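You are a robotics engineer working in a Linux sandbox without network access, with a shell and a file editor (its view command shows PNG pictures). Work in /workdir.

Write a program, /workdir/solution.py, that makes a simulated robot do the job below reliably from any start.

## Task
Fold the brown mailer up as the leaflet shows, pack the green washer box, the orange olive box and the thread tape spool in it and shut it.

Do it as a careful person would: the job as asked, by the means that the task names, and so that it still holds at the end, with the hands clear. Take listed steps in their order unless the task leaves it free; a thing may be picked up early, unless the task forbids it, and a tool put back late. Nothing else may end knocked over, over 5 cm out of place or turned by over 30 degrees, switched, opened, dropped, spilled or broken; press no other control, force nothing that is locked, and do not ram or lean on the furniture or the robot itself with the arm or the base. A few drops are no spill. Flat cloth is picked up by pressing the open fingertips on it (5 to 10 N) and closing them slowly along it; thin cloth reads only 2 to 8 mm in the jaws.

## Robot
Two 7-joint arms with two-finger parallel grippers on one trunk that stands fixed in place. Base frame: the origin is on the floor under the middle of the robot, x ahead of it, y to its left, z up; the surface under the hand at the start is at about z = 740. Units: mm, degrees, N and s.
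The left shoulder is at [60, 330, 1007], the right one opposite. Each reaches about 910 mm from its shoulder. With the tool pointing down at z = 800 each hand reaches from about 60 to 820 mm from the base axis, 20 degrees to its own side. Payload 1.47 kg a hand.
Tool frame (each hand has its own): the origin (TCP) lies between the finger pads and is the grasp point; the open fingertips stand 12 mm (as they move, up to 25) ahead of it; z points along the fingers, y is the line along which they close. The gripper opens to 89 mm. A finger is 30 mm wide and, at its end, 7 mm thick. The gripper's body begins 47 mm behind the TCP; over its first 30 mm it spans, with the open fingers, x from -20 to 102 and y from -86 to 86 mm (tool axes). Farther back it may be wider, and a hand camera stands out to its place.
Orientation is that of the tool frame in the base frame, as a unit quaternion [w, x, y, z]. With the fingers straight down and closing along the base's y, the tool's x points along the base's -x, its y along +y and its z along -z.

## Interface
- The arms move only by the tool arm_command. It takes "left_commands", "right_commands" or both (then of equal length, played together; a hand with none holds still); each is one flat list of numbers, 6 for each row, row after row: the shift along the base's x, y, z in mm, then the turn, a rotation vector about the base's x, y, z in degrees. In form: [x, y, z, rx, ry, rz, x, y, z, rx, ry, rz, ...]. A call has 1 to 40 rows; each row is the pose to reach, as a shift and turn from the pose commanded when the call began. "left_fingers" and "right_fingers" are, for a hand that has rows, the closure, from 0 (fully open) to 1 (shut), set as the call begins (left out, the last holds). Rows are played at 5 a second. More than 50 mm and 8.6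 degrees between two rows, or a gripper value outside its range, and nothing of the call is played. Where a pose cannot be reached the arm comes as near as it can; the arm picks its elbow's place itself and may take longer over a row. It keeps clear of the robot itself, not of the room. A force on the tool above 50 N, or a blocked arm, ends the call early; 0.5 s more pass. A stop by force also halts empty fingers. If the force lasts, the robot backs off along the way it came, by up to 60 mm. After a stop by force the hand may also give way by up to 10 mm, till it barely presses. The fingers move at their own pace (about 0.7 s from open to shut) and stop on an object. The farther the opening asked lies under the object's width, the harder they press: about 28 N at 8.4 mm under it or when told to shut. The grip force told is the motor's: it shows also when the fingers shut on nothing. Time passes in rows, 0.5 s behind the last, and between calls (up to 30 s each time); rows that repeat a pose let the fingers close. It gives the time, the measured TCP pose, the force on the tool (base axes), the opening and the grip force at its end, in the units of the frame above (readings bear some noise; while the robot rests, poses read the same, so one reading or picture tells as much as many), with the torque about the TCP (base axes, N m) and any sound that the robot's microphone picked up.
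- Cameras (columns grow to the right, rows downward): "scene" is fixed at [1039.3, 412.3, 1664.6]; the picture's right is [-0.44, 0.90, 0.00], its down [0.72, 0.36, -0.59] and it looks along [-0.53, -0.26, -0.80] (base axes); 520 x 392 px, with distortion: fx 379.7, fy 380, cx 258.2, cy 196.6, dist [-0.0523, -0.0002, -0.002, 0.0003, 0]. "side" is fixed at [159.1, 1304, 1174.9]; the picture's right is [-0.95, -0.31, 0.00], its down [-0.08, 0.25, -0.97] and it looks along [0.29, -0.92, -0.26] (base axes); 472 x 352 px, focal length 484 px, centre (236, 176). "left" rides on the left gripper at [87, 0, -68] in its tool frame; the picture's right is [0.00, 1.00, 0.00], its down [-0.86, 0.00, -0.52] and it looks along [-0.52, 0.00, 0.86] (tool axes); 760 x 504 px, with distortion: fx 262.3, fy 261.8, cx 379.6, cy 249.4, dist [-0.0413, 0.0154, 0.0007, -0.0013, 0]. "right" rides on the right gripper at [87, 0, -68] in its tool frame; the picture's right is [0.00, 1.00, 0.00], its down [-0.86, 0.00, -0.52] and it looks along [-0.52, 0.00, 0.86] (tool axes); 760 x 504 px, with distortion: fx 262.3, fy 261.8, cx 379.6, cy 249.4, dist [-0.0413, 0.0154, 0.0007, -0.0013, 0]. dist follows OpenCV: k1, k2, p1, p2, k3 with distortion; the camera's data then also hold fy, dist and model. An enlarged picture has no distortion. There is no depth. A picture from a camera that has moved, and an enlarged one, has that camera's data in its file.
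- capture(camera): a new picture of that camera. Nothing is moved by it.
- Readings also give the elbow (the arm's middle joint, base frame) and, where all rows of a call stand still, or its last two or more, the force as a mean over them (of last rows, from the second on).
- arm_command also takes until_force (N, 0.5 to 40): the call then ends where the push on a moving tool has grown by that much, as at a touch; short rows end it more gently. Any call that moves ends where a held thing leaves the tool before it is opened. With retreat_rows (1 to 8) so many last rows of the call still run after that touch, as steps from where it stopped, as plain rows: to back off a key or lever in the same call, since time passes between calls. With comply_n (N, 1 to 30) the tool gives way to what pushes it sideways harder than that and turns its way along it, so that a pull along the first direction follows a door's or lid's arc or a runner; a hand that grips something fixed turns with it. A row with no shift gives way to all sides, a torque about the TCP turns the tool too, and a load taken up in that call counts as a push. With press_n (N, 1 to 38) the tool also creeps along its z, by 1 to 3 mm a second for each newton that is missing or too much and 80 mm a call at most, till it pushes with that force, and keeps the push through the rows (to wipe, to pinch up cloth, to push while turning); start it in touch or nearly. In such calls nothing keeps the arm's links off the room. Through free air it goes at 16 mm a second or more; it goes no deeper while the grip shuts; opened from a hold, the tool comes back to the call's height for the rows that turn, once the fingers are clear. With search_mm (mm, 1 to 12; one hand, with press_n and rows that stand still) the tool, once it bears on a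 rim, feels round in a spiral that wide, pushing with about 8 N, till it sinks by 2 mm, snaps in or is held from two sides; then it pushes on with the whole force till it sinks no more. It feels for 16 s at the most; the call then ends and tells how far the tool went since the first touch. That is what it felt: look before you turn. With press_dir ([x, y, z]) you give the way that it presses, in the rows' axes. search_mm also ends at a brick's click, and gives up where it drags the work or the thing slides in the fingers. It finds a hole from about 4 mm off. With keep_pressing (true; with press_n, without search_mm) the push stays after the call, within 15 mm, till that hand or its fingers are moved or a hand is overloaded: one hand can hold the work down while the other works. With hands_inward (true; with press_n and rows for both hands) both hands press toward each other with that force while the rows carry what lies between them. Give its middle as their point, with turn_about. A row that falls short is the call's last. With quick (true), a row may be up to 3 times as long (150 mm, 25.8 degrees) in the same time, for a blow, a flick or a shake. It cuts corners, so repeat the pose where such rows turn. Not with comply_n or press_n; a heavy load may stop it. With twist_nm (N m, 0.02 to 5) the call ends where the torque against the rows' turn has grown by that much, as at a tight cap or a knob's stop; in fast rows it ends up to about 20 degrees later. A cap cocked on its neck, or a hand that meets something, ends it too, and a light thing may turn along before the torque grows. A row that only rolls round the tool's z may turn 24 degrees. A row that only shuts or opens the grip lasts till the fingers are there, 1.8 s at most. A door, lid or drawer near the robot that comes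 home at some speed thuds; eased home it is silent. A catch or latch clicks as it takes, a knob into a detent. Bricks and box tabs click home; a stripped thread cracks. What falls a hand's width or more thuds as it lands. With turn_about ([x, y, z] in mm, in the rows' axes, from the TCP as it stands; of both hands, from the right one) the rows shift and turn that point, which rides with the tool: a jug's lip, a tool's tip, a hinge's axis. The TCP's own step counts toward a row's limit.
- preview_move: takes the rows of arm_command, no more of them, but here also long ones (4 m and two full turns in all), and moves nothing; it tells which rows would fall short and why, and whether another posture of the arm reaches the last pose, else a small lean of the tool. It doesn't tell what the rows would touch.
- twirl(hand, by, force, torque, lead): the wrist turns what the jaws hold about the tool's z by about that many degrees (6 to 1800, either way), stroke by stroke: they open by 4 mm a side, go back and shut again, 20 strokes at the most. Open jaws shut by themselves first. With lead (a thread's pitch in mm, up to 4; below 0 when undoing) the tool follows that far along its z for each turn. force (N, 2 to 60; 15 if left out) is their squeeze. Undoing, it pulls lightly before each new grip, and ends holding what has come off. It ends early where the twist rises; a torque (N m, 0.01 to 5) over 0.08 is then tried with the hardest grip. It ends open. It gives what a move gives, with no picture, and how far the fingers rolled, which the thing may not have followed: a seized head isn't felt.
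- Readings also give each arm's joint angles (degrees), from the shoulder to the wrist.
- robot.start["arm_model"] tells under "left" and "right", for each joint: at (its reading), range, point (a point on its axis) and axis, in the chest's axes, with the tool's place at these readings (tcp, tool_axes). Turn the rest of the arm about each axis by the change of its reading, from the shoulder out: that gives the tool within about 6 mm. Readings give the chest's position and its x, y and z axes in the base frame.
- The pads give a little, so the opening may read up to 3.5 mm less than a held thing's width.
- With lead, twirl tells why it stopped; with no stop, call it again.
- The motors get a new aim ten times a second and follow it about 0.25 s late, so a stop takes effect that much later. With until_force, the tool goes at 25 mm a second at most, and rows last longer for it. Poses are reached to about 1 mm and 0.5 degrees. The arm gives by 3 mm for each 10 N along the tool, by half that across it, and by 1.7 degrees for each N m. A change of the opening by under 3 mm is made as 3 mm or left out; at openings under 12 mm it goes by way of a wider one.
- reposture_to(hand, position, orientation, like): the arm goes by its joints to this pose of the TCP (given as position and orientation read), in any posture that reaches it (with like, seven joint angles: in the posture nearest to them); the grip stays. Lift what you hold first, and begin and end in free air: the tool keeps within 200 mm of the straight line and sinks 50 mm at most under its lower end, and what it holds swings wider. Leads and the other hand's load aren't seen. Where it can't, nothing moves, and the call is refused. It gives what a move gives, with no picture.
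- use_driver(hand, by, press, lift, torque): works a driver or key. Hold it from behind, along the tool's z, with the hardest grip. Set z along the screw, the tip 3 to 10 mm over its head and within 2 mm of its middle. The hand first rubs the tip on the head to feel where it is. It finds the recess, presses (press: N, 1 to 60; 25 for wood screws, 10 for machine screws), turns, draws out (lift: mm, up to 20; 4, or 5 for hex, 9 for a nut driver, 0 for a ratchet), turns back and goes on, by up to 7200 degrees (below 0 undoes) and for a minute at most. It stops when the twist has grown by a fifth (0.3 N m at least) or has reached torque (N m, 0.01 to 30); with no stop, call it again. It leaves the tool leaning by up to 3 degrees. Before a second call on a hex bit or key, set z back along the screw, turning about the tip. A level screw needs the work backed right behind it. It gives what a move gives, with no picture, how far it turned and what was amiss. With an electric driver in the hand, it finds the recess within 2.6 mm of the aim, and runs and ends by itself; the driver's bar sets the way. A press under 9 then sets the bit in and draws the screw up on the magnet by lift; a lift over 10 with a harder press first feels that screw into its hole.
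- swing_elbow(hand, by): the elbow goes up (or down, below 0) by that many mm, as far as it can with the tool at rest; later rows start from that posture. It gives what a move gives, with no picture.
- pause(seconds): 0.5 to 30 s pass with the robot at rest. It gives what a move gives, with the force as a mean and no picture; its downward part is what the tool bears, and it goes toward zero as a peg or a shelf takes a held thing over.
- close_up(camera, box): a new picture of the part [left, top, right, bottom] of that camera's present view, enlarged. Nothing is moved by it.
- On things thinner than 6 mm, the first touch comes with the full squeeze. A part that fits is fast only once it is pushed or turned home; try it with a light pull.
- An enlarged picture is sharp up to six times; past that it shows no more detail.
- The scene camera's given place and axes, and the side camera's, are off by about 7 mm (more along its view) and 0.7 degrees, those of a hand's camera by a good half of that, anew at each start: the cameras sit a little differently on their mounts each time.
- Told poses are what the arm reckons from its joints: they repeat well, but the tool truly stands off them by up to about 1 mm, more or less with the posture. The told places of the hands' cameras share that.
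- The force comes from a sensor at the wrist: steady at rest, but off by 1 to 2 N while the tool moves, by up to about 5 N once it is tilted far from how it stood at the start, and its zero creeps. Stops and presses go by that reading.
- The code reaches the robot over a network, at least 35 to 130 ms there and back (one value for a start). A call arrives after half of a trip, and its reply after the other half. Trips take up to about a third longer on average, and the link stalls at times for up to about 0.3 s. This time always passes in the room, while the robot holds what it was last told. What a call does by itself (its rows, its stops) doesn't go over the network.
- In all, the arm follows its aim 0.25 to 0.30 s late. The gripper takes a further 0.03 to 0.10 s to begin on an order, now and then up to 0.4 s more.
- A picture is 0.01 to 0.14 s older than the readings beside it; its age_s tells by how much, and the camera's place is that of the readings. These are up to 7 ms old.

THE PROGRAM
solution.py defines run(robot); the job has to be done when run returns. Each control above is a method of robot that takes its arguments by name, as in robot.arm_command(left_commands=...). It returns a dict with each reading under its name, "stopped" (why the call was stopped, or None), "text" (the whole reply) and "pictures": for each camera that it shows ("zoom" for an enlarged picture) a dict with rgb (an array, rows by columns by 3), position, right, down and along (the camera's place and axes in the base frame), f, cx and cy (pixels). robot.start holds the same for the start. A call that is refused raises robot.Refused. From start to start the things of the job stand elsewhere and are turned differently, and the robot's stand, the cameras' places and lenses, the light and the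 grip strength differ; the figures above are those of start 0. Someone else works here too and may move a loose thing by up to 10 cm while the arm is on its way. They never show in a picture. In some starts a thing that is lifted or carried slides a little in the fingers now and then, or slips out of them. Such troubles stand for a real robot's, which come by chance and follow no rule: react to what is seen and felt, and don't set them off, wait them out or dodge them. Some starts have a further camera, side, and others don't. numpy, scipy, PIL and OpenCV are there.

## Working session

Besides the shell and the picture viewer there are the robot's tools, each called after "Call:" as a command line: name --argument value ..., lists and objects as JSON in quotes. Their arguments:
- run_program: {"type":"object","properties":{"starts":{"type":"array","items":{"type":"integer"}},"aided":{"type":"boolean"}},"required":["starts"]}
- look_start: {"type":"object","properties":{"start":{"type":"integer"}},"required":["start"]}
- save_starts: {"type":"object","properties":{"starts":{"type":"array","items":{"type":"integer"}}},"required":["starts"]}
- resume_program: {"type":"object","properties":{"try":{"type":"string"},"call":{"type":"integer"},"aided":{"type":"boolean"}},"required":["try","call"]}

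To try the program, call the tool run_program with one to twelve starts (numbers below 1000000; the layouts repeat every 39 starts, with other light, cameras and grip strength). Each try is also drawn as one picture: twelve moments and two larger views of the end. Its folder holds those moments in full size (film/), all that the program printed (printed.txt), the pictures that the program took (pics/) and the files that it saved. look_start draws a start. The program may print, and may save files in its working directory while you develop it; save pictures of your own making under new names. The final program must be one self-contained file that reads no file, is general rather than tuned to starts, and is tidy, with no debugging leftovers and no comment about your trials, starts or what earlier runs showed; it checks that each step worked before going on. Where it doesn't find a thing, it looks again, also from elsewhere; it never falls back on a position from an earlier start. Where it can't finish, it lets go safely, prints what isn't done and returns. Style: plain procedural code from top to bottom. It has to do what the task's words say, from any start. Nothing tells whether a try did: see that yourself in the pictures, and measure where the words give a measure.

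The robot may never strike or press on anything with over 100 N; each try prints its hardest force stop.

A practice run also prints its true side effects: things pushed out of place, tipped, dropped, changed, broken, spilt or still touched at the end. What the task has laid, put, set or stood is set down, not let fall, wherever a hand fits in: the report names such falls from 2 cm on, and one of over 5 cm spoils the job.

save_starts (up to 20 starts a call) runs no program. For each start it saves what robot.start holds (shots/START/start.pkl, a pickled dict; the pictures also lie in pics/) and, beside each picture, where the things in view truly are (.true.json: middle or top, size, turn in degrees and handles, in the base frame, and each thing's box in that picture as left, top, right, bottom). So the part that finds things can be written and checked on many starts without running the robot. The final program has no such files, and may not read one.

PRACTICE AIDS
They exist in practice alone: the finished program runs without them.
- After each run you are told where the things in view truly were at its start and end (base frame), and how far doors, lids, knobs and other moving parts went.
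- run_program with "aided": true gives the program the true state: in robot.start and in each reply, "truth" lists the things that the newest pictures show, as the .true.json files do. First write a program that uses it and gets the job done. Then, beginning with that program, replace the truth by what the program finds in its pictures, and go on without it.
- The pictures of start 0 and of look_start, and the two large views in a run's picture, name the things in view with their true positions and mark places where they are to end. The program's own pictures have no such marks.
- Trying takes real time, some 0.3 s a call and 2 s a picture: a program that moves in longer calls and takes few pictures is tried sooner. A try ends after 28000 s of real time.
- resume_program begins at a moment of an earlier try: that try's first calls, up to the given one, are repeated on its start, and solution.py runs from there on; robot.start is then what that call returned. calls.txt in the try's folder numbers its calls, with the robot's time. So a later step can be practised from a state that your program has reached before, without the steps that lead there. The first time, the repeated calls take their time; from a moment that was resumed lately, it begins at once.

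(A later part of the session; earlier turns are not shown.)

```bash
cd /workdir && cat see.py lay.py
```

```text
# ---------------------------------------------------------------- seeing

def ramp_up(values, low, high):
    return np.clip((values - low) / (high - low), 0, 1)


def project(view, points, mount=None):
    mount = state['mounts'][view['hand']] if mount is None else mount
    camera = view['pose'] @ pose(mount[:3], rot(mount[3:]))
    local = (np.asarray(points, float) - camera[:3, 3]) @ camera[:3, :3]
    return local[..., :2] / np.maximum(local[..., 2:], 10) * view['focal'] + view['centre']


def sample(field, pixels):
    pixels = np.asarray(pixels, np.float32)
    return cv2.remap(field, pixels[..., 0], pixels[..., 1], cv2.INTER_LINEAR, borderValue=(np.nan,) * 4)


def from_above(view, field, z=TABLE):
    """A field of the picture laid onto the table's grid."""
    return sample(view[field], project(view, np.dstack([GRID, np.full(GRID.shape[:2], z)])))


def at_place(grid, place):
    return grid[tuple(np.clip(np.int32((place[:2] - GRID[0, 0]) / CELL), 0, np.array(grid.shape) - 1))]


def view_of(hand, picture):
    """A picture without distortion, with its colours told against the table's."""
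    focal, centre = np.array([picture['f'], picture.get('fy', picture['f'])]), np.array([picture['cx'], picture['cy']])
    lens = np.array([[focal[0], 0, centre[0]], [0, focal[1], centre[1]], [0, 0, 1]])
    rgb = cv2.undistort(picture['rgb'], lens, picture.get('dist', np.zeros(5)))
    rgb = cv2.GaussianBlur(rgb.astype(np.float32), (0, 0), 0.7) + 4
    red, green, blue = np.log(rgb).transpose(2, 0, 1)
    view = {'hand': hand, 'focal': focal, 'centre': centre, 'light': green,
            'pose': pose(picture['position'], np.column_stack([picture[k] for k in ('right', 'down', 'along')])),
            'hue': np.dstack([red - blue, 2 * green - red - blue, green])}
    if hand not in state['casts']:
        hues = from_above(view, 'hue')[(np.abs(GRID - [600, 0]) < [170, 400]).all(2)]
        hues = hues[hues[:, 2] > np.nanmedian(hues[:, 2]) - 0.4]
        state['casts'][hand] = np.median(hues[np.abs(hues[:, 0] - np.percentile(hues[:, 0], 25)) < 0.1], 0)
    warm, verdant, light = (view['hue'] - state['casts'][hand]).astype(np.float32).transpose(2, 0, 1)
    orange = ramp_up(warm - 3 * verdant, 0.35, 0.6) * ramp_up(warm, 0.3, 0.5)
    card = ramp_up(warm, 0.22, 0.38) * (1 - orange)
    hidden = ramp_up(-light, 0.7, 1.0) * (1 - ramp_up(np.hypot(warm, verdant), 0.25, 0.4))
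    around = cv2.medianBlur(np.uint8(np.clip(rgb[::4, ::4, 1], 0, 255)), 31)
    bare = np.float32((np.abs(warm) < 0.15) & (np.abs(verdant) < 0.12) & (light > -0.7))
    view.update({'warm': warm, 'bare': bare, 'card': card, 'hidden': hidden, 'fit': 2 * card - 1 + hidden,
                 'brown': rgb[..., 0] - rgb[..., 2] * np.float32(np.exp(state['casts'][hand][0])),
                 'bright': ramp_up(green - np.log(cv2.resize(around, green.shape[::-1]) + np.float32(1)), 0.03, 0.15),
                 'orange olive box': orange,
                 'green washer box': ramp_up(verdant - np.maximum(warm, 0), 0.15, 0.4),
                 'thread tape spool': ramp_up(-warm, 0.12, 0.3) * ramp_up(-verdant, -0.1, 0)})
    return view


def look(*hands):
    return [view_of(h, seen(state['robot'].capture(camera=h))['pictures'][h]) for h in hands]


def covered(shape, bodies):
    """The part of a picture that these convex bodies, given by their corners' pixels, cover."""
    mask = np.zeros(shape, np.float32)
    for corners in bodies:
        cv2.fillConvexPoly(mask, cv2.convexHull(np.int32(corners * 16)), 1, shift=4)
    return mask


def climb(score, values, steps, rounds):
    """The values near these with the best score, found in ever smaller steps."""
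    values, best = np.array(values, float), score(values)
    for scale in 0.5 ** np.arange(rounds):
        better = True
        while better:
            better = False
            for step in np.vstack([np.diag(steps), -np.diag(steps)]) * scale:
                value = score(values + step)
                if value > best:
                    values, best, better = values + step, value, True
    return best, values


def panels_at(values, free):
    """Every panel's pose, for the mailer's place followed by the angles of the free creases."""
    angles, poses = dict(fold, **dict(zip(free, values[3:]))), {'base': lying(*values[:3])}
    for name, (parent, out, at) in CREASES.items():
        poses[name] = poses[parent] @ turn_about(out * at, np.array([out[1], -out[0], 0]) * angles[name])
    return poses


def slabs(poses):
    return [apply(poses[name], [(x, y, z) for x, y in outline for z in (-CARD / 2, CARD / 2)]) for name, outline in OUTLINES.items()]


def rough_fit(views, guesses, free=()):
    fields = [cv2.resize(v['fit'], None, fx=1 / 3, fy=1 / 3, interpolation=cv2.INTER_AREA) for v in views]

    def score(values):
        bodies = slabs(panels_at(values, free))
        corners, cuts = np.vstack(bodies), np.cumsum([len(b) for b in bodies])[:-1]
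        return sum((field * covered(field.shape, np.split((project(view, corners) - 1) / 3, cuts))).sum()
                   for view, field in zip(views, fields))

    steps = np.array([16, 16, 8] + [12] * len(free))
    tries = [climb(score, guess, steps * 2, 2) for guess in guesses]
    return climb(score, max(tries, key=lambda t: t[0])[1], steps / 2, 3)[1]


def outline_matches(view, poses, reach):
    """Points on the model's outline, each with its normal in the picture and the card's edge found along it, if any."""
    mask = covered(view['card'].shape, [project(view, body) for body in slabs(poses)])
    offsets = np.arange(-reach - 3, reach + 3.1, 0.5)
    matches = {}
    for name, outline in OUTLINES.items():
        corners = np.c_[outline, np.zeros(len(outline))]
        sides = [(a + (b - a) * t, unit(b - a)) for a, b in zip(corners, np.roll(corners, -1, 0))
                 for t in (np.arange(np.linalg.norm(b - a) // 6) + 0.5) / (np.linalg.norm(b - a) // 6)]
        points, tangents = np.array(sides).transpose(1, 0, 2)
        pixels, ahead, middle, upper = (project(view, apply(poses[name], p))
                                        for p in (points, points + tangents, corners.mean(0), points + Z))
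        normals = (ahead - pixels)[:, ::-1] * [1, -1]
        normals *= np.sign(((pixels - middle) * normals).sum(1, keepdims=True)) / (np.linalg.norm(normals, axis=1, keepdims=True) + 1e-9)
        points[:, 2] = np.sign(((upper - pixels) * normals).sum(1)) * CARD / 2
        pixels = project(view, apply(poses[name], points))
        lines = pixels[:, None] + offsets[:, None] * normals[:, None]
        card, brown = sample(view['card'], lines), sample(view['brown'], lines)
        open_to_view = (sample(mask, lines)[:, offsets > 2].max(1) == 0) & (sample(view['hidden'], lines).mean(1) < 0.2)
        steps = np.nan_to_num(card[:, :-8] - card[:, 8:]) * ramp_up(brown[:, :-8] - brown[:, 8:], 0, 200) ** 0.3
        found = np.full(len(points), np.nan)
        for i, k in enumerate(np.clip(steps.argmax(1) + 4, 6, len(offsets) - 7)):
            if card[i, k - 6] > 0.6 and card[i, k + 6] < 0.4 and brown[i, k - 6] > brown[i, k + 6]:
                found[i] = offsets[k - 6] - 0.25 + ramp_up(brown[i, k - 6:k + 7], brown[i, k + 6], brown[i, k - 6]).sum() / 2
        matches[name] = tuple(a[open_to_view] for a in (points, normals, (pixels * normals).sum(1) + found))
    return matches


def misses(view, poses, matches, mount=None):
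    """How many pixels the model's outline lies outside the edges that were found."""
    points = np.vstack([apply(poses[name], m[0]) for name, m in matches.items()])
    normals, edges = (np.concatenate([m[k] for m in matches.values()]) for k in (1, 2))
    return (project(view, points, mount) * normals).sum(1) - edges


def fine_fit(views, values, free=()):
    """The values that lay the model's outline on the card's edges, and the share of it that meets them."""
    for reach in (8, 4, 3):
        matches = [outline_matches(v, panels_at(values, free), reach) for v in views]

        def errors(trial):
            poses = panels_at(trial, free)
            return np.concatenate([misses(v, poses, m) for v, m in zip(views, matches)])

        values = least_squares(lambda t: np.r_[np.nan_to_num(errors(t)), (t - values) * 0.1], values, loss='soft_l1', max_nfev=8).x
    return values, (np.abs(errors(values)) < 2).sum() / max(len(errors(values)), 60)


def blank_guesses(views):
    card = np.nan_to_num(np.fmax.reduce([from_above(v, 'card') for v in views]))
    middle = GRID.reshape(-1, 2)[cv2.GaussianBlur(card, (0, 0), 80 / CELL).argmax()]
    return [(*(middle - rot(Z * yaw)[:2, 1] * 50), yaw) for yaw in range(-180, 180, 45)]


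def calibrate(pairs):
    """Finds how the hands' cameras sit on their mounts, from pairs of views of the flat blank."""
    places = [rough_fit(views, blank_guesses(views)) for views in pairs]
    values = np.r_[np.zeros(12), np.ravel(places)]
    for reach in (10, 6, 3, 3):
        matches = [[outline_matches(v, panels_at(p, ()), reach) for v in views] for views, p in zip(pairs, places)]

        def errors(trial):
            mounts, parts = dict(zip(HANDS, trial[:12].reshape(2, 6))), [trial[:12] / ([3] * 3 + [0.3] * 3 + [3] * 3 + [0.3] * 3)]
            for views, found, place in zip(pairs, matches, trial[12:].reshape(-1, 3)):
                poses = panels_at(place, ())
                parts += [misses(v, poses, m, mounts[v['hand']]) for v, m in zip(views, found)]
            return np.nan_to_num(np.concatenate(parts))

        values = least_squares(errors, values, loss='soft_l1', max_nfev=8).x
        state['mounts'], places = dict(zip(HANDS, values[:12].reshape(2, 6))), values[12:].reshape(-1, 3)
    return places[-1]


def find_edge(views):
    """The x of the table's near edge."""
    steps = []
    for view in views:
        rows = np.arange(220, 520.0)
        points = np.dstack([*np.meshgrid(rows, np.arange(-330, 500, 6.0), indexing='ij'), np.full((len(rows), 139), TABLE)])
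        pixels = project(view, points)
        warm, light = (cv2.blur(sample(view[k], pixels), (3, 1)) for k in ('warm', 'light'))
        step = np.abs(light[6:] - light[:-6]) + 2 * (warm[:-6] - warm[6:])
        beyond = np.roll(sample(view['bare'], pixels), -12, 0)[3:-3] > 0.5
        steps.append(np.where(beyond & (warm[:-6] < 0.35), np.clip(step, -0.5, 0.5), 0))
    strength = np.nansum(np.hstack(steps), 1)
    return rows[3:-3][np.convolve(strength, np.ones(3), 'same').argmax()]


def map_table(views):
    """Notes where the table is, as far as the work reaches back, and where it is bare."""
    bare, card = (np.nan_to_num(np.fmax.reduce([from_above(v, k) for v in views])) > 0.5 for k in ('bare', 'card'))
    near = np.abs(GRID[..., 0] - state['edge'] - 235) < 235
    parts = cv2.connectedComponents(cv2.morphologyEx(np.uint8((bare | card) & near), cv2.MORPH_OPEN, np.ones((5, 5))))[1]
    largest = np.argwhere(parts == np.bincount(parts[parts > 0]).argmax())
    state['table'] = cv2.erode(covered(bare.shape, [largest[:, ::-1]]), np.ones((9, 15)))
    state['bare'] = bare * state['table']


def thing_score(name, view, place, floor):
    """How well a thing fits there: its sides show its colour, its top that colour or a glare, and it lies free."""
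    length, width = THINGS[name]
    turns = np.arange(0, 360, 20)
    shape = np.c_[cos(turns), sin(turns)] if length == width else np.array([[1, 1], [1, -1], [-1, 1], [-1, -1]])
    top, foot, middle, wide = (project(view, apply(lying(*place, floor + z), np.c_[shape * [length, width] * size, shape[:, 0] * 0]))
                               for z, size in ((THING_HEIGHT, 0.5), (0, 0.5), (THING_HEIGHT, 0.22), (THING_HEIGHT / 2, 0.85)))
    low, high = np.clip([wide.min(0) - 8, wide.max(0) + 8], 0, view['card'].shape[::-1]).astype(int)
    if (high - low < 4).any() or not at_place(state['table'], place):
        return -1.0
    tint, bright, hidden, light = (view[k][low[1]:high[1], low[0]:high[0]] for k in (name, 'bright', 'hidden', 'light'))
    hole, face, body, zone = (covered(tint.shape, [np.vstack(parts) - low]) for parts in ([middle], [top], [top, foot], [top, foot, wide]))
    gain = (body - face) * (3 * tint - 1 + hidden * (1 - tint)) - (zone - body) * tint
    if length == width:
        white = (light * (face - hole)).sum() / ((face - hole).sum() + 1)
        gain += (face - hole) * (0.6 * bright - tint - 2 * ramp_up(white - light, 0.1, 0.4)) + 3 * hole * (ramp_up(white - light, 0.05, 0.4) - 0.3)
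    else:
        gain += face * (np.maximum(tint, 0.6 * bright) - 0.15)
    return gain.sum() / max(cv2.contourArea(cv2.convexHull(np.float32(np.vstack([top, foot])))), 100)


def find_thing(name, views, floor=TABLE):
    """A thing's place (x, y, yaw) on the table or on the mailer's floor, or None."""
    best = 0.0, None
    for view in views:
        tint = np.nan_to_num(from_above(view, name, floor + THING_HEIGHT / 2))
        blobs = cv2.GaussianBlur(tint, (0, 0), 14 / CELL) - 2 * cv2.GaussianBlur(tint, (0, 0), 45 / CELL)
        if THINGS[name][0] == THINGS[name][1]:
            light = from_above(view, 'light', floor + THING_HEIGHT)
            rings = cv2.erode(light, RING) - cv2.GaussianBlur(light, (0, 0), 5 / CELL)
            blobs = np.fmax(blobs, rings)
        blobs *= state['table']
        peaks = np.argwhere((blobs == cv2.dilate(blobs, np.ones((25, 25)))) & (blobs > 0.003))

        def score(place):
            return thing_score(name, view, place, floor)

        for peak in sorted(map(tuple, peaks), key=lambda p: -blobs[p])[:4]:
            guesses = [(*(GRID[peak] + [dx, dy]), yaw) for dx in (-20, 0, 20) for dy in (-20, 0, 20) for yaw in range(0, 180, 30)]
            tries = [climb(score, guess, [8, 8, 16], 4) for guess in sorted(guesses, key=score)[-3:]]
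            tries.append(climb(score, max(tries, key=lambda t: t[0])[1] + [0, 0, 90], [8, 8, 16], 4))
            best = max([best] + tries, key=lambda t: t[0])
    state['best'] = best[0]
    return best[1] if best[0] > (0.42 if THINGS[name][0] == THINGS[name][1] else 0.2) else None


# ---------------------------------------------------------------- looking over the table

def overview_pose(hand, x):
    """The pose in which the hand's camera looks straight down from high up."""
    return tool([x, -SIGN[hand] * 180, 1030], [sin(31), 0, -cos(31)], X)


def overview():
    swing_both({h: overview_pose(h, state['edge'] + 130) for h in HANDS}, 80)
    return look(*HANDS)


def survey():
    """Finds the table's edge, the blank and the things, and with them how the cameras sit."""
    pairs = [[view_of(h, state['reply']['pictures'][h]) for h in HANDS]]
    for hand in sorted(HANDS, key=lambda h: -apart(overview_pose(h, 500), aim[OTHER[h]])[0]):
        swing_to(hand, overview_pose(hand, 500), 80)
        pairs.append(look(*HANDS))
    place, match = fine_fit(pairs[-1], calibrate(pairs))
    state.update(mailer=lying(*place), edge=find_edge(pairs[-1]))
    views = pairs[0] + pairs[-1]
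    map_table(views)
    for name in THINGS:
        things[name] = find_thing(name, views)
    check('survey', match)
    if match < 0.6 and not find_mailer(overview()):
        raise Failed('the flat mailer was not found')


def find_mailer(views, free=()):
    """Updates the mailer's place and the free creases' angles from these views; returns whether it was found."""
    known = np.r_[place_of(state['mailer']), [fold[name] for name in free]]
    values, match = fine_fit(views, rough_fit(views, [known], free), free)
    if match < 0.75:
        guesses = [known + np.r_[dx, dy, turn, np.zeros(len(free))]
                   for dx in (-70, 0, 70) for dy in (-70, 0, 70) for turn in (-30, 0, 30)]
        values, match = max((values, match), fine_fit(views, rough_fit(views, guesses, free), free), key=lambda t: t[1])
    if match > 0.55:
        state['mailer'] = lying(*values[:3])
        fold.update(zip(free, values[3:]))
    match = check('mailer', match, free)
    return match > 0.55


def viewpoint(hand, turn=0.0):
    """A pose from which the hand's camera sees the whole mailer from the side, or that many degrees toward its front."""
    s = SIGN[hand]
    return state['mailer'] @ turn_about(Z, -s * turn * Z) @ tool([s * 200, -15, 240], [-s * sin(10), 0, -cos(10)], s * X)


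def look_at_mailer(hand, *free, first=0.0):
    """Finds the mailer anew, and returns the view that showed it."""
    for turn in (first, 20, -15):
        if apart(aim[hand], viewpoint(hand, turn)).max() > 12:
            swing_to(hand, viewpoint(hand, turn), 80)
        views = look(hand)
        if find_mailer(views, free):
            return views[0]
    raise Failed('the mailer was not found')


# ---------------------------------------------------------------- handling the things

def grasp_pose(name, hand, packing):
    """The best pose to take a thing in, or None; for packing, it is by its ends and leans as in the mailer."""
    x, y, yaw = things[name]
    length, width = THINGS[name]
    outward = unit([x, y, 1007] - SHOULDERS[hand])
    if length == width:
        yaw = heading(outward)
    options = []
    for turn in [t for t in (0, 90, 180, 270) if not packing or SPANS[name] == (length if t % 180 else width)]:
        camera = rot(Z * (yaw + turn))[:, 0]
        for lean in [-LEANS[name][0]] if packing else np.sign(camera @ outward) * np.array([0, 15, 30]):
            T = tool([x, y, TABLE + 4.5 + 12 * sin(abs(lean))], sin(lean) * camera - cos(lean) * Z, camera, tips(width))
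            if joints_for(hand, pose(25 * outward) @ T)[1] > 10 and abs(twist(hand, T)) < 150:
                options.append((6 * abs(lean) + abs(twist(hand, T) - 70 * packing) + 50 * (turn % 180 > 0 and length != width), T))
    return min(options, key=lambda option: option[0])[1] if options else None


def hand_for(name):
    return 'left' if things[name][1] > state['mailer'][1, 3] * 0.3 else 'right'


def rise(hand):
    """Lifts the hand to a height that clears the mailer, and returns that height."""
    safe = TABLE + (130 if fold['front wall'] < 10 else 270)
    if aim[hand][2, 3] < safe - 35:
        go({hand: shifted(aim[hand], z=safe - aim[hand][2, 3])}, mm=48)
    return safe


def look_for(name):
    """Makes sure that a thing's place is known, looking from several places if need be."""
    for x, y in ((130, 0), (190, 130), (40, 170), (210, -40)):
        if things[name] is None:
            for hand in HANDS:
                rise(hand)
            swing_both({h: pose(-SIGN[h] * y * Y) @ overview_pose(h, state['edge'] + x) for h in HANDS}, 80)
            things[name] = find_thing(name, look(*HANDS))
            check(name)
    if things[name] is None:
        raise Failed(f'the {name} was not found')


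def pick_up(name, packing):
    """Takes a thing off the table; returns the hand that holds it, or None."""
    look_for(name)
    hand = hand_for(name)
    for attempt in range(4):
        grasp = grasp_pose(name, hand, packing)
        if grasp is None:
            return None
        hover = shifted(grasp, z=110)
        near = apart(hover, aim[hand]).max()
        if attempt and near < 25:
            break
        if near > 45:
            swing_to(hand, shifted(hover, z=max(0, rise(hand) - hover[2, 3])))
        go({hand: hover}, mm=48, jaws={hand: 86}, rest=2)
        things[name] = find_thing(name, look(hand))
        check(name)
        if things[name] is None:
            return None
    else:
        return None
    across = THINGS[name][int(abs(rot(Z * things[name][2])[:, 1] @ grasp[:3, 1]) > 0.7)]
    go({hand: shifted(grasp, z=22)}, jaws={hand: across + 24})
    if not move({hand: grasp}, mm=5, until_force=8):
        set_jaws(hand, 0)
    show('grasped', hand)
    if abs(opening(hand) - across + 1) < 5 and not move({hand: shifted(aim[hand], z=35)}, mm=15, holding=True):
        return hand
    set_jaws(hand, across + 24)
    go({hand: hover})
    return None


def set_down(hand, T, play, x=0.0, y=0.0):
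    """Lowers what the hand holds, shifts it and opens the jaws by that play; returns whether it was still held."""
    if move({hand: shifted(T, z=24)}, mm=25, holding=True, rest=1) or opening(hand) < 30:
        return False
    if move({hand: shifted(T, z=1)}, mm=3, until_force=6, holding=True):
        move({hand: shifted(T, z=1)}, mm=2, until_force=6, holding=True)
    move({hand: shifted(aim[hand], x, y)}, mm=3, until_force=6, holding=True, rest=1)
    show('set down', hand)
    held = opening(hand) > 30
    set_jaws(hand, opening(hand) + play)
    return held


def work_spot(y=0.0, turn=0.0):
    """Where the mailer is folded; the farther off that has to be, the more it is shifted and turned toward a hand."""
    x = max(state['edge'] + 56, 415)
    far = np.interp(x, [415, 490], [0, 1])
    return lying(x, y * far, turn * far - 90)


def stroke_to(target, share):
    """The blank's pose that share of the way to the target; while it is far turned, it keeps near enough to be reached all round."""
    start, end = state['mailer'] @ pose(PIVOT), target @ pose(PIVOT)
    end[0, 3] -= max(0, end[0, 3] - 530) * ramp_up(apart(start, end)[1] * (1 - share), 35, 70)
    return pose(between(start, end, min(1, 3 * share))[:3, 3], between(start, end, share)[:3, :3]) @ pose(-PIVOT)


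def room_around(target, but=None):
    """How far each place of the table is from where the blank and the hands will pass, and from the other things."""
    bodies = [apply(stroke_to(target, t), np.c_[outline, np.zeros(len(outline))])
              for t in np.linspace(0, 1, 40) for outline in [*OUTLINES.values(), [(165, 94), (165, -94), (-165, 94), (-165, -94)]]]
    bodies += [apply(T, [(s * x, y, 0) for x, y in zone for s in (-1, 1)]) for T in (target, work_spot())
               for zone in ([(330, -70), (330, 0)], [(235, -60), (235, 180), (150, 250)])]
    bodies += [place + np.array([[45, 45, 0], [45, -45, 0], [-45, 45, 0], [-45, -45, 0]])
               for name, place in things.items() if but and name != but and place is not None]
    taken = covered(GRID.shape[:2], [(body[:, :2] - GRID[0, 0])[:, ::-1] / CELL for body in bodies])
    return cv2.distanceTransform(np.uint8(taken == 0), cv2.DIST_L2, 5) * CELL


def is_in_the_way(name, target):
    return at_place(room_around(target), things[name]) < 45 or grasp_pose(name, hand_for(name), True) is None


def put_aside(name, target):
    """Moves a thing to a bare place of the table that is out of the way and within easy reach."""
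    hand = pick_up(name, packing=False)
    if hand:
        bare = cv2.morphologyEx(np.uint8(state['bare']), cv2.MORPH_CLOSE, np.ones((2, 2)))
        room = np.minimum(room_around(target, name) - 12, cv2.distanceTransform(bare, cv2.DIST_L2, 5) * CELL)
        room[(np.abs(np.linalg.norm(GRID - SHOULDERS[hand][:2], axis=2) - 490) > 140) | (GRID[..., 1] * SIGN[hand] > 0)] = 0
        room[np.abs(GRID[..., 0] - state['edge'] - 230) > 170] = 0
        spot = GRID.reshape(-1, 2)[(20 * np.minimum(room, 52) - np.linalg.norm(GRID - things[name][:2], axis=2)).argmax()]
        above = pose([*(spot - things[name][:2]), 0]) @ aim[hand]
        if not move({hand: above}, mm=30, holding=True) and set_down(hand, shifted(above, z=-35), 20):
            things[name][:2] = spot
        go({hand: shifted(aim[hand], z=100)}, mm=48, rest=1)
        things[name] = find_thing(name, look(hand))
        check(name)


def clear_the_way(target):
    for name in sorted(THINGS, key=lambda n: 0 if things[n] is None else -abs(things[n][1])):
        for attempt in range(5):
            look_for(name)
            if not is_in_the_way(name, target):
                break
            put_aside(name, target)
        else:
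            raise Failed(f'the {name} could not be put aside')


# ---------------------------------------------------------------- laying the blank at the table's edge

def slide_blank(target):
    """Steers the blank toward the target, caught between fingertips that stand in two opposite corners of its outline."""
    path = [stroke_to(target, share) for share in np.linspace(0, 1, 31)]

    def peg(hand, mailer, way, gap=2.0, height=0.0):
        x, y, facing = way * [SIGN[hand], SIGN[hand], 1]
        return mailer @ tool([x * (148.5 + gap), y * (73 + gap), height - CARD / 2 - 0.8], -Z, facing * Y, tips(0))

    def strain(mailer, way):
        poses = {h: peg(h, mailer, way) for h in HANDS}
        return max(2 - (poses['left'][1, 3] - poses['right'][1, 3]) / 130, *(max(
            abs(np.linalg.norm((T[:3, 3] - SHOULDERS[h])[:2]) - 470) / 245, abs(twist(h, T)) / 155,
            (apply(T, 120 * X)[0] - state['edge']) / 470) for h, T in poses.items()))

    ways = [np.array([x, y, facing]) for x in (1, -1) for y in (1, -1) for facing in (1, -1)]
    strains = np.maximum.accumulate([[strain(mailer, way) for mailer in path] for way in ways], axis=1)
    best = np.argmax((strains < 1).sum(1) - np.minimum(strains[:, -1], 1) / 2 - strains[:, 0] / 4)
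    way, path = ways[best], path[:max(2, (strains[best] < 1).sum())]
    swing_both({h: peg(h, path[0], way, 7, 90) for h in HANDS}, 0)
    go({h: peg(h, path[0], way, 7, 12) for h in HANDS}, mm=25)
    if not move({h: peg(h, path[0], way, 7) for h in HANDS}, mm=4, until_force=7, rest=1):
        show('pegs')
        move({h: [peg(h, mailer, way) for mailer in path] for h in HANDS}, mm=8, deg=2.5, rest=2)
        show('steered')
        state['mailer'] = path[-1]
        go({h: peg(h, path[-1], way, 4, 12) for h in HANDS}, mm=6)
    go({h: shifted(aim[h], z=120) for h in HANDS}, mm=48)
    check('meant')


def lay_blank():
    """Brings the blank square to the robot, with its front wall over the table's edge."""
    target = lying(state['edge'] + 90, 15, -90)
    clear_the_way(target)
    for attempt in range(12):
        for hand in HANDS:
            rise(hand)
        if not find_mailer(overview()):
            raise Failed('the flat mailer was not found')
        x, y, yaw = place_of(np.linalg.inv(target) @ state['mailer'])
        if abs(x) < 25 and abs(y) < 8 and abs(yaw) < 4:
            return
        slide_blank(target)
    raise Failed("the mailer could not be laid at the table's edge")
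```

```bash
cd /workdir && cat dbg.py e9.py mk.sh last.sh
```

```text
# ================= debugging helpers (not for the final program)
import pickle
from PIL import Image
SHEET=[]
np.set_printoptions(suppress=True,linewidth=200)
def note(r):
    extra=[l for l in r['text'].split('\n') if not l.startswith(('time','left_','right_','chest','stops so far')) and 'joints allow' not in l and 'changed by as much' not in l and l.strip()]
    if extra: print('   !!',[e[:150] for e in extra])
def show(tag,hands=HANDS,q=False):
    r=state['reply'];Mi=np.linalg.inv(state['mailer']);s=f"{tag} t={r['time']}"
    for h in ([hands] if isinstance(hands,str) else hands):
        T=where(h);tip=apply(Mi@T,[0,0,tips(opening(h))])
        s+=f" | {h[0]} tip {np.round(tip,1)} err {np.round(Mi[:3,:3]@(T[:3,3]-aim[h][:3,3]),1)} {np.linalg.norm(rotvec(T[:3,:3]@aim[h][:3,:3].T)):.1f}d F {np.round(Mi[:3,:3]@force(h),1)} op {opening(h)}"
        if q: s+=f" q {np.round(r[h+'_joint angles']).astype(int)}"
    print(s)
def dproject(c,P):
    P=np.asarray(P,float)-c['position'];d=P@c['along'];x=P@c['right']/d;y=P@c['down']/d
    return np.stack([c['cx']+c['f']*x,c['cy']+c.get('fy',c['f'])*y],-1)
def shortname(n): return ''.join(w[0].upper() if w in('left','right') else w[:2] for w in n.split())
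def truths(rs,take=False):
    T={}
    for r in rs:
        for t in r.get('truth',[]): T[t['name']]=t
    A={n[13:]:t['now'] for n,t in T.items() if 'now' in t}
    m=T.get('brown mailer')
    print('   ANG',' '.join(f"{shortname(n)}={a:.0f}" for n,a in sorted(A.items()) if abs(a)>=1.5),(m['centre'],m['yaw'],m['tilt']) if m else None)
    if take:
        fold.update(A)
        if m: state['mailer']=truepose(T)
    state['T']=T
    return A
def truepose(T):
    from scipy.optimize import least_squares
    m=T['brown mailer']
    def res(p):
        M=frame(*p);e=list(np.array(m['centre'][:2])-p[:2])+[(p[2]-m['yaw'])*2]
        for n,t in T.items():
            if 'pivot' in t and CREASES[n[13:]][0]=='base':
                _,o,d=CREASES[n[13:]];e+=list(apply(M,o*d)[:2]-t['pivot'][:2])
        return e
    return frame(*least_squares(res,[*m['centre'][:2],m['yaw']]).x)
def add(im,tag):
    im=cv2.resize(np.ascontiguousarray(im),(440,330),interpolation=cv2.INTER_AREA);cv2.putText(im,tag,(4,16),0,.55,(255,255,0),1);SHEET.append(im)
    L=SHEET;c=min(4,len(L));L=L+[L[0]*0]*(-len(L)%c)
    Image.fromarray(np.vstack([np.hstack(L[i:i+c]) for i in range(0,len(L),c)])).save('sheet.png')
def snap(tag='',at=(0,0,50),size=200,cams=('scene',),take=False):
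    rs=[]
    for cam in cams:
        if cam not in state['cams']: continue
        if cam in HANDS:
            r=state['robot'].capture(camera=cam);rs.append(r);add(r['pictures'][cam]['rgb'],tag);continue
        c=state['cams'][cam];P=apply(state['mailer'],at);u,v=dproject(c,P);w=size*c['f']/((P-c['position'])@c['along'])
        H,W=c['rgb'].shape[:2]
        r=state['robot'].close_up(camera=cam,box=[float(max(0,u-w)),float(max(0,v-w*.75)),float(min(W,u+w)),float(min(H,v+w*.75))]);rs.append(r)
        add(r['pictures']['zoom']['rgb'],tag)
    print(tag,end='');return truths(rs,take)
LAST={}
def seen(r):
    if state.get('lastt')!=state['reply']['time']: LAST.clear()
    state['lastt']=state['reply']['time']
    for t in r.get('truth',[]): LAST[t['name']]=t
    state.setdefault('shots',[]).append((state['reply']['time'],r['pictures'],r.get('truth'),dict(fold),place_of(state['mailer']) if 'mailer' in state else None,{h:np.array(m) for h,m in state['mounts'].items()},dict(state['casts'])))
    return r
def w180(a,p=360): return (a+p/2)%p-p/2
def check(tag,match=None,free=()):
    out=f"@ {tag} t={state['reply']['time']}"
    if match is not None: out+=f' match {match:.2f}'
    if tag in('survey','mailer','meant'):
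        p=place_of(state['mailer']);out+=f' {np.round(p,1)}'
        if tag!='meant' and 'brown mailer' in LAST:
            e=p-place_of(truepose(LAST));e[2]=w180(e[2]);out+=f' ERR {np.round(e,1)}'
        out+=''.join(f" {shortname(n)}={fold[n]:.0f}"+(f"/{LAST['brown mailer '+n]['now']:.0f}" if 'brown mailer '+n in LAST else '') for n in free)
        if tag=='mailer' and 'brown mailer' in LAST and state.get('override',True):
            ea=[abs(fold[n]-LAST['brown mailer '+n]['now']) for n in free if 'brown mailer '+n in LAST]
            if match<=.55 or np.abs(e).max()>4 or max(ea+[0])>6:
                out+=' OVERRIDE';match=1;state['mailer']=lying(*place_of(truepose(LAST)))
                fold.update({n:LAST['brown mailer '+n]['now'] for n in free if 'brown mailer '+n in LAST})
    if tag=='survey': out+=f" edge {state['edge']} mounts {[np.round(m,1).tolist() for m in state['mounts'].values()]}"
    for n in THINGS:
        if tag in(n,'survey'):
            p=things[n];out+=f" | {n[0]} {None if p is None else np.round(p).astype(int)}"
            out+=f" s{state.get('best',0):.2f}"*(tag==n)
            if p is None and n in LAST: out+=f" TRUE {LAST[n]['centre']}"
            if p is not None and n in LAST: out+=f" ERR {np.round(p[:2]-LAST[n]['centre'][:2],1)} {w180(p[2]-LAST[n]['yaw'],180)*(n[0]!='t'):.0f}"
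    print(out);return match
def frame(x,y,yaw): return pose([x,y,741.3],rot([0,0,yaw]))
def setup(robot,start,xyyaw):
    begin(robot);state['cams']=pickle.load(open(f'/workdir/shots/{start}/start.pkl','rb'))['pictures'];state['mailer']=frame(*xyyaw)
import copy,os
KEEP=('clicks','mailer','edge','mounts','casts')
class Proxy:
    def __init__(s,r): s.r=r;s.n=0;s.log={};s.start=r.start;s.Refused=r.Refused
    def __getattr__(s,k):
        f=getattr(s.r,k)
        def g(**kw):
            s.log[s.n]=copy.deepcopy(({k:state[k] for k in KEEP if k in state},things,aim,fold))
            r=f(**kw);s.n+=1;return r
        return g
def mark(tag): print(f"#{tag} call={state['robot'].n} t={state['reply']['time']}")
def resume(robot,*cands):
    """cands: (try name, call); picks the one whose time fits."""
    begin(robot);t=robot.start.get('time')
    for name,call in cands:
        d='/workdir/runs/'+name;L=dict((int(l.split()[0]),float(l.split()[1])) for l in open(d+'/calls.txt') if l[0].isdigit())
        if call in L and abs(L[call]-t)<.25: break
    else: raise Exception(f'no candidate at {t}')
    robot.n=call;start=int(name.split('start')[1].split('_')[0])
    if os.path.exists(d+'/states.pkl'):
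        log,extra=pickle.load(open(d+'/states.pkl','rb'));robot.log.update({k:v for k,v in log.items() if k<call})
        st,th,ai,fo=log[call];state.update(extra);state.update(st);things.update(th);aim.update(ai);fold.update(fo)
    else:
        sh=[x for x in pickle.load(open(d+'/shots.pkl','rb')) if x[0]<=t+.3][-1]
        fold.update(sh[3]);state.update(mailer=lying(*sh[4]),mounts=sh[5],casts=sh[6])
        lines=open(d+'/printed.txt').read().split('\n')
        state['edge']=float([l for l in lines if l.startswith('@ survey')][0].split('edge ')[1].split()[0])
        l=[l for l in lines if l.startswith('@ mailer') and float(l.split('t=')[1].split()[0])<=t+.3][-1]
        state['mailer']=lying(*map(float,l.split('[')[1].split(']')[0].split()))
        state['table']=np.float32((GRID[...,0]>state['edge']+20)&(GRID[...,0]<state['edge']+450)&(np.abs(GRID[...,1])<600));state['bare']=state['table']
        things.update({n:None for n in THINGS})
        state['cams']=pickle.load(open(f'/workdir/shots/{start}/start.pkl','rb'))['pictures']
    print('resumed',name,call,np.round(place_of(state['mailer']),1))
    return name,call
def run(robot):
    import traceback
    robot=Proxy(robot)
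    try: exp(robot)
    except (Failed,robot.Refused) as e:
        print('FAILED',e);show('end',q=True);snap('failed',cams=('side','scene'))
    except Exception: print(traceback.format_exc())
    robot.log[robot.n]=copy.deepcopy(({k:state[k] for k in KEEP if k in state},things,aim,fold))
    pickle.dump((robot.log,{k:state[k] for k in ('table','bare','cams') if k in state}),open('states.pkl','wb'))
    pickle.dump(state.get('shots'),open('shots.pkl','wb'))
    print('\n'*3000)
def exp(robot):
    begin(robot);state['cams']=robot.start['pictures']
    survey()
    lay_blank()
    mark('tray')
    fold_tray()
    for name in THINGS: mark(name);pack(name)
    mark('close')
    close_mailer()
    print('DONE')
#!/bin/bash
cat "$@" > /workdir/solution.py; python3 -m py_compile /workdir/solution.py
#!/bin/bash
# last.sh [run number] : prints the logs of that run
n=${1:-$(ls /workdir/runs | tail -1 | cut -d_ -f1)}
for d in /workdir/runs/${n}_start${2:-*}; do echo "== $d"; grep -v '^$' $d/printed.txt | grep -v "^ *!! .'stops so far[^']*'.$" | sed 's/ [LR]\(baea\|frea\|ouwa\|inwa\|wato\)=\(89\|90\|91\)\b//g' | ( [ -n "$Q" ] && cat || sed 's/ q \[[^]]*\]//g' ) | sed 's/  */ /g; s/\[ /[/g; s/ \]/]/g' | grep -E "${G:-.}" | cut -c1-${W:-230}; [ -f $d/sheet.png ] && cp $d/sheet.png /workdir/v/sheet.png; done; true
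```

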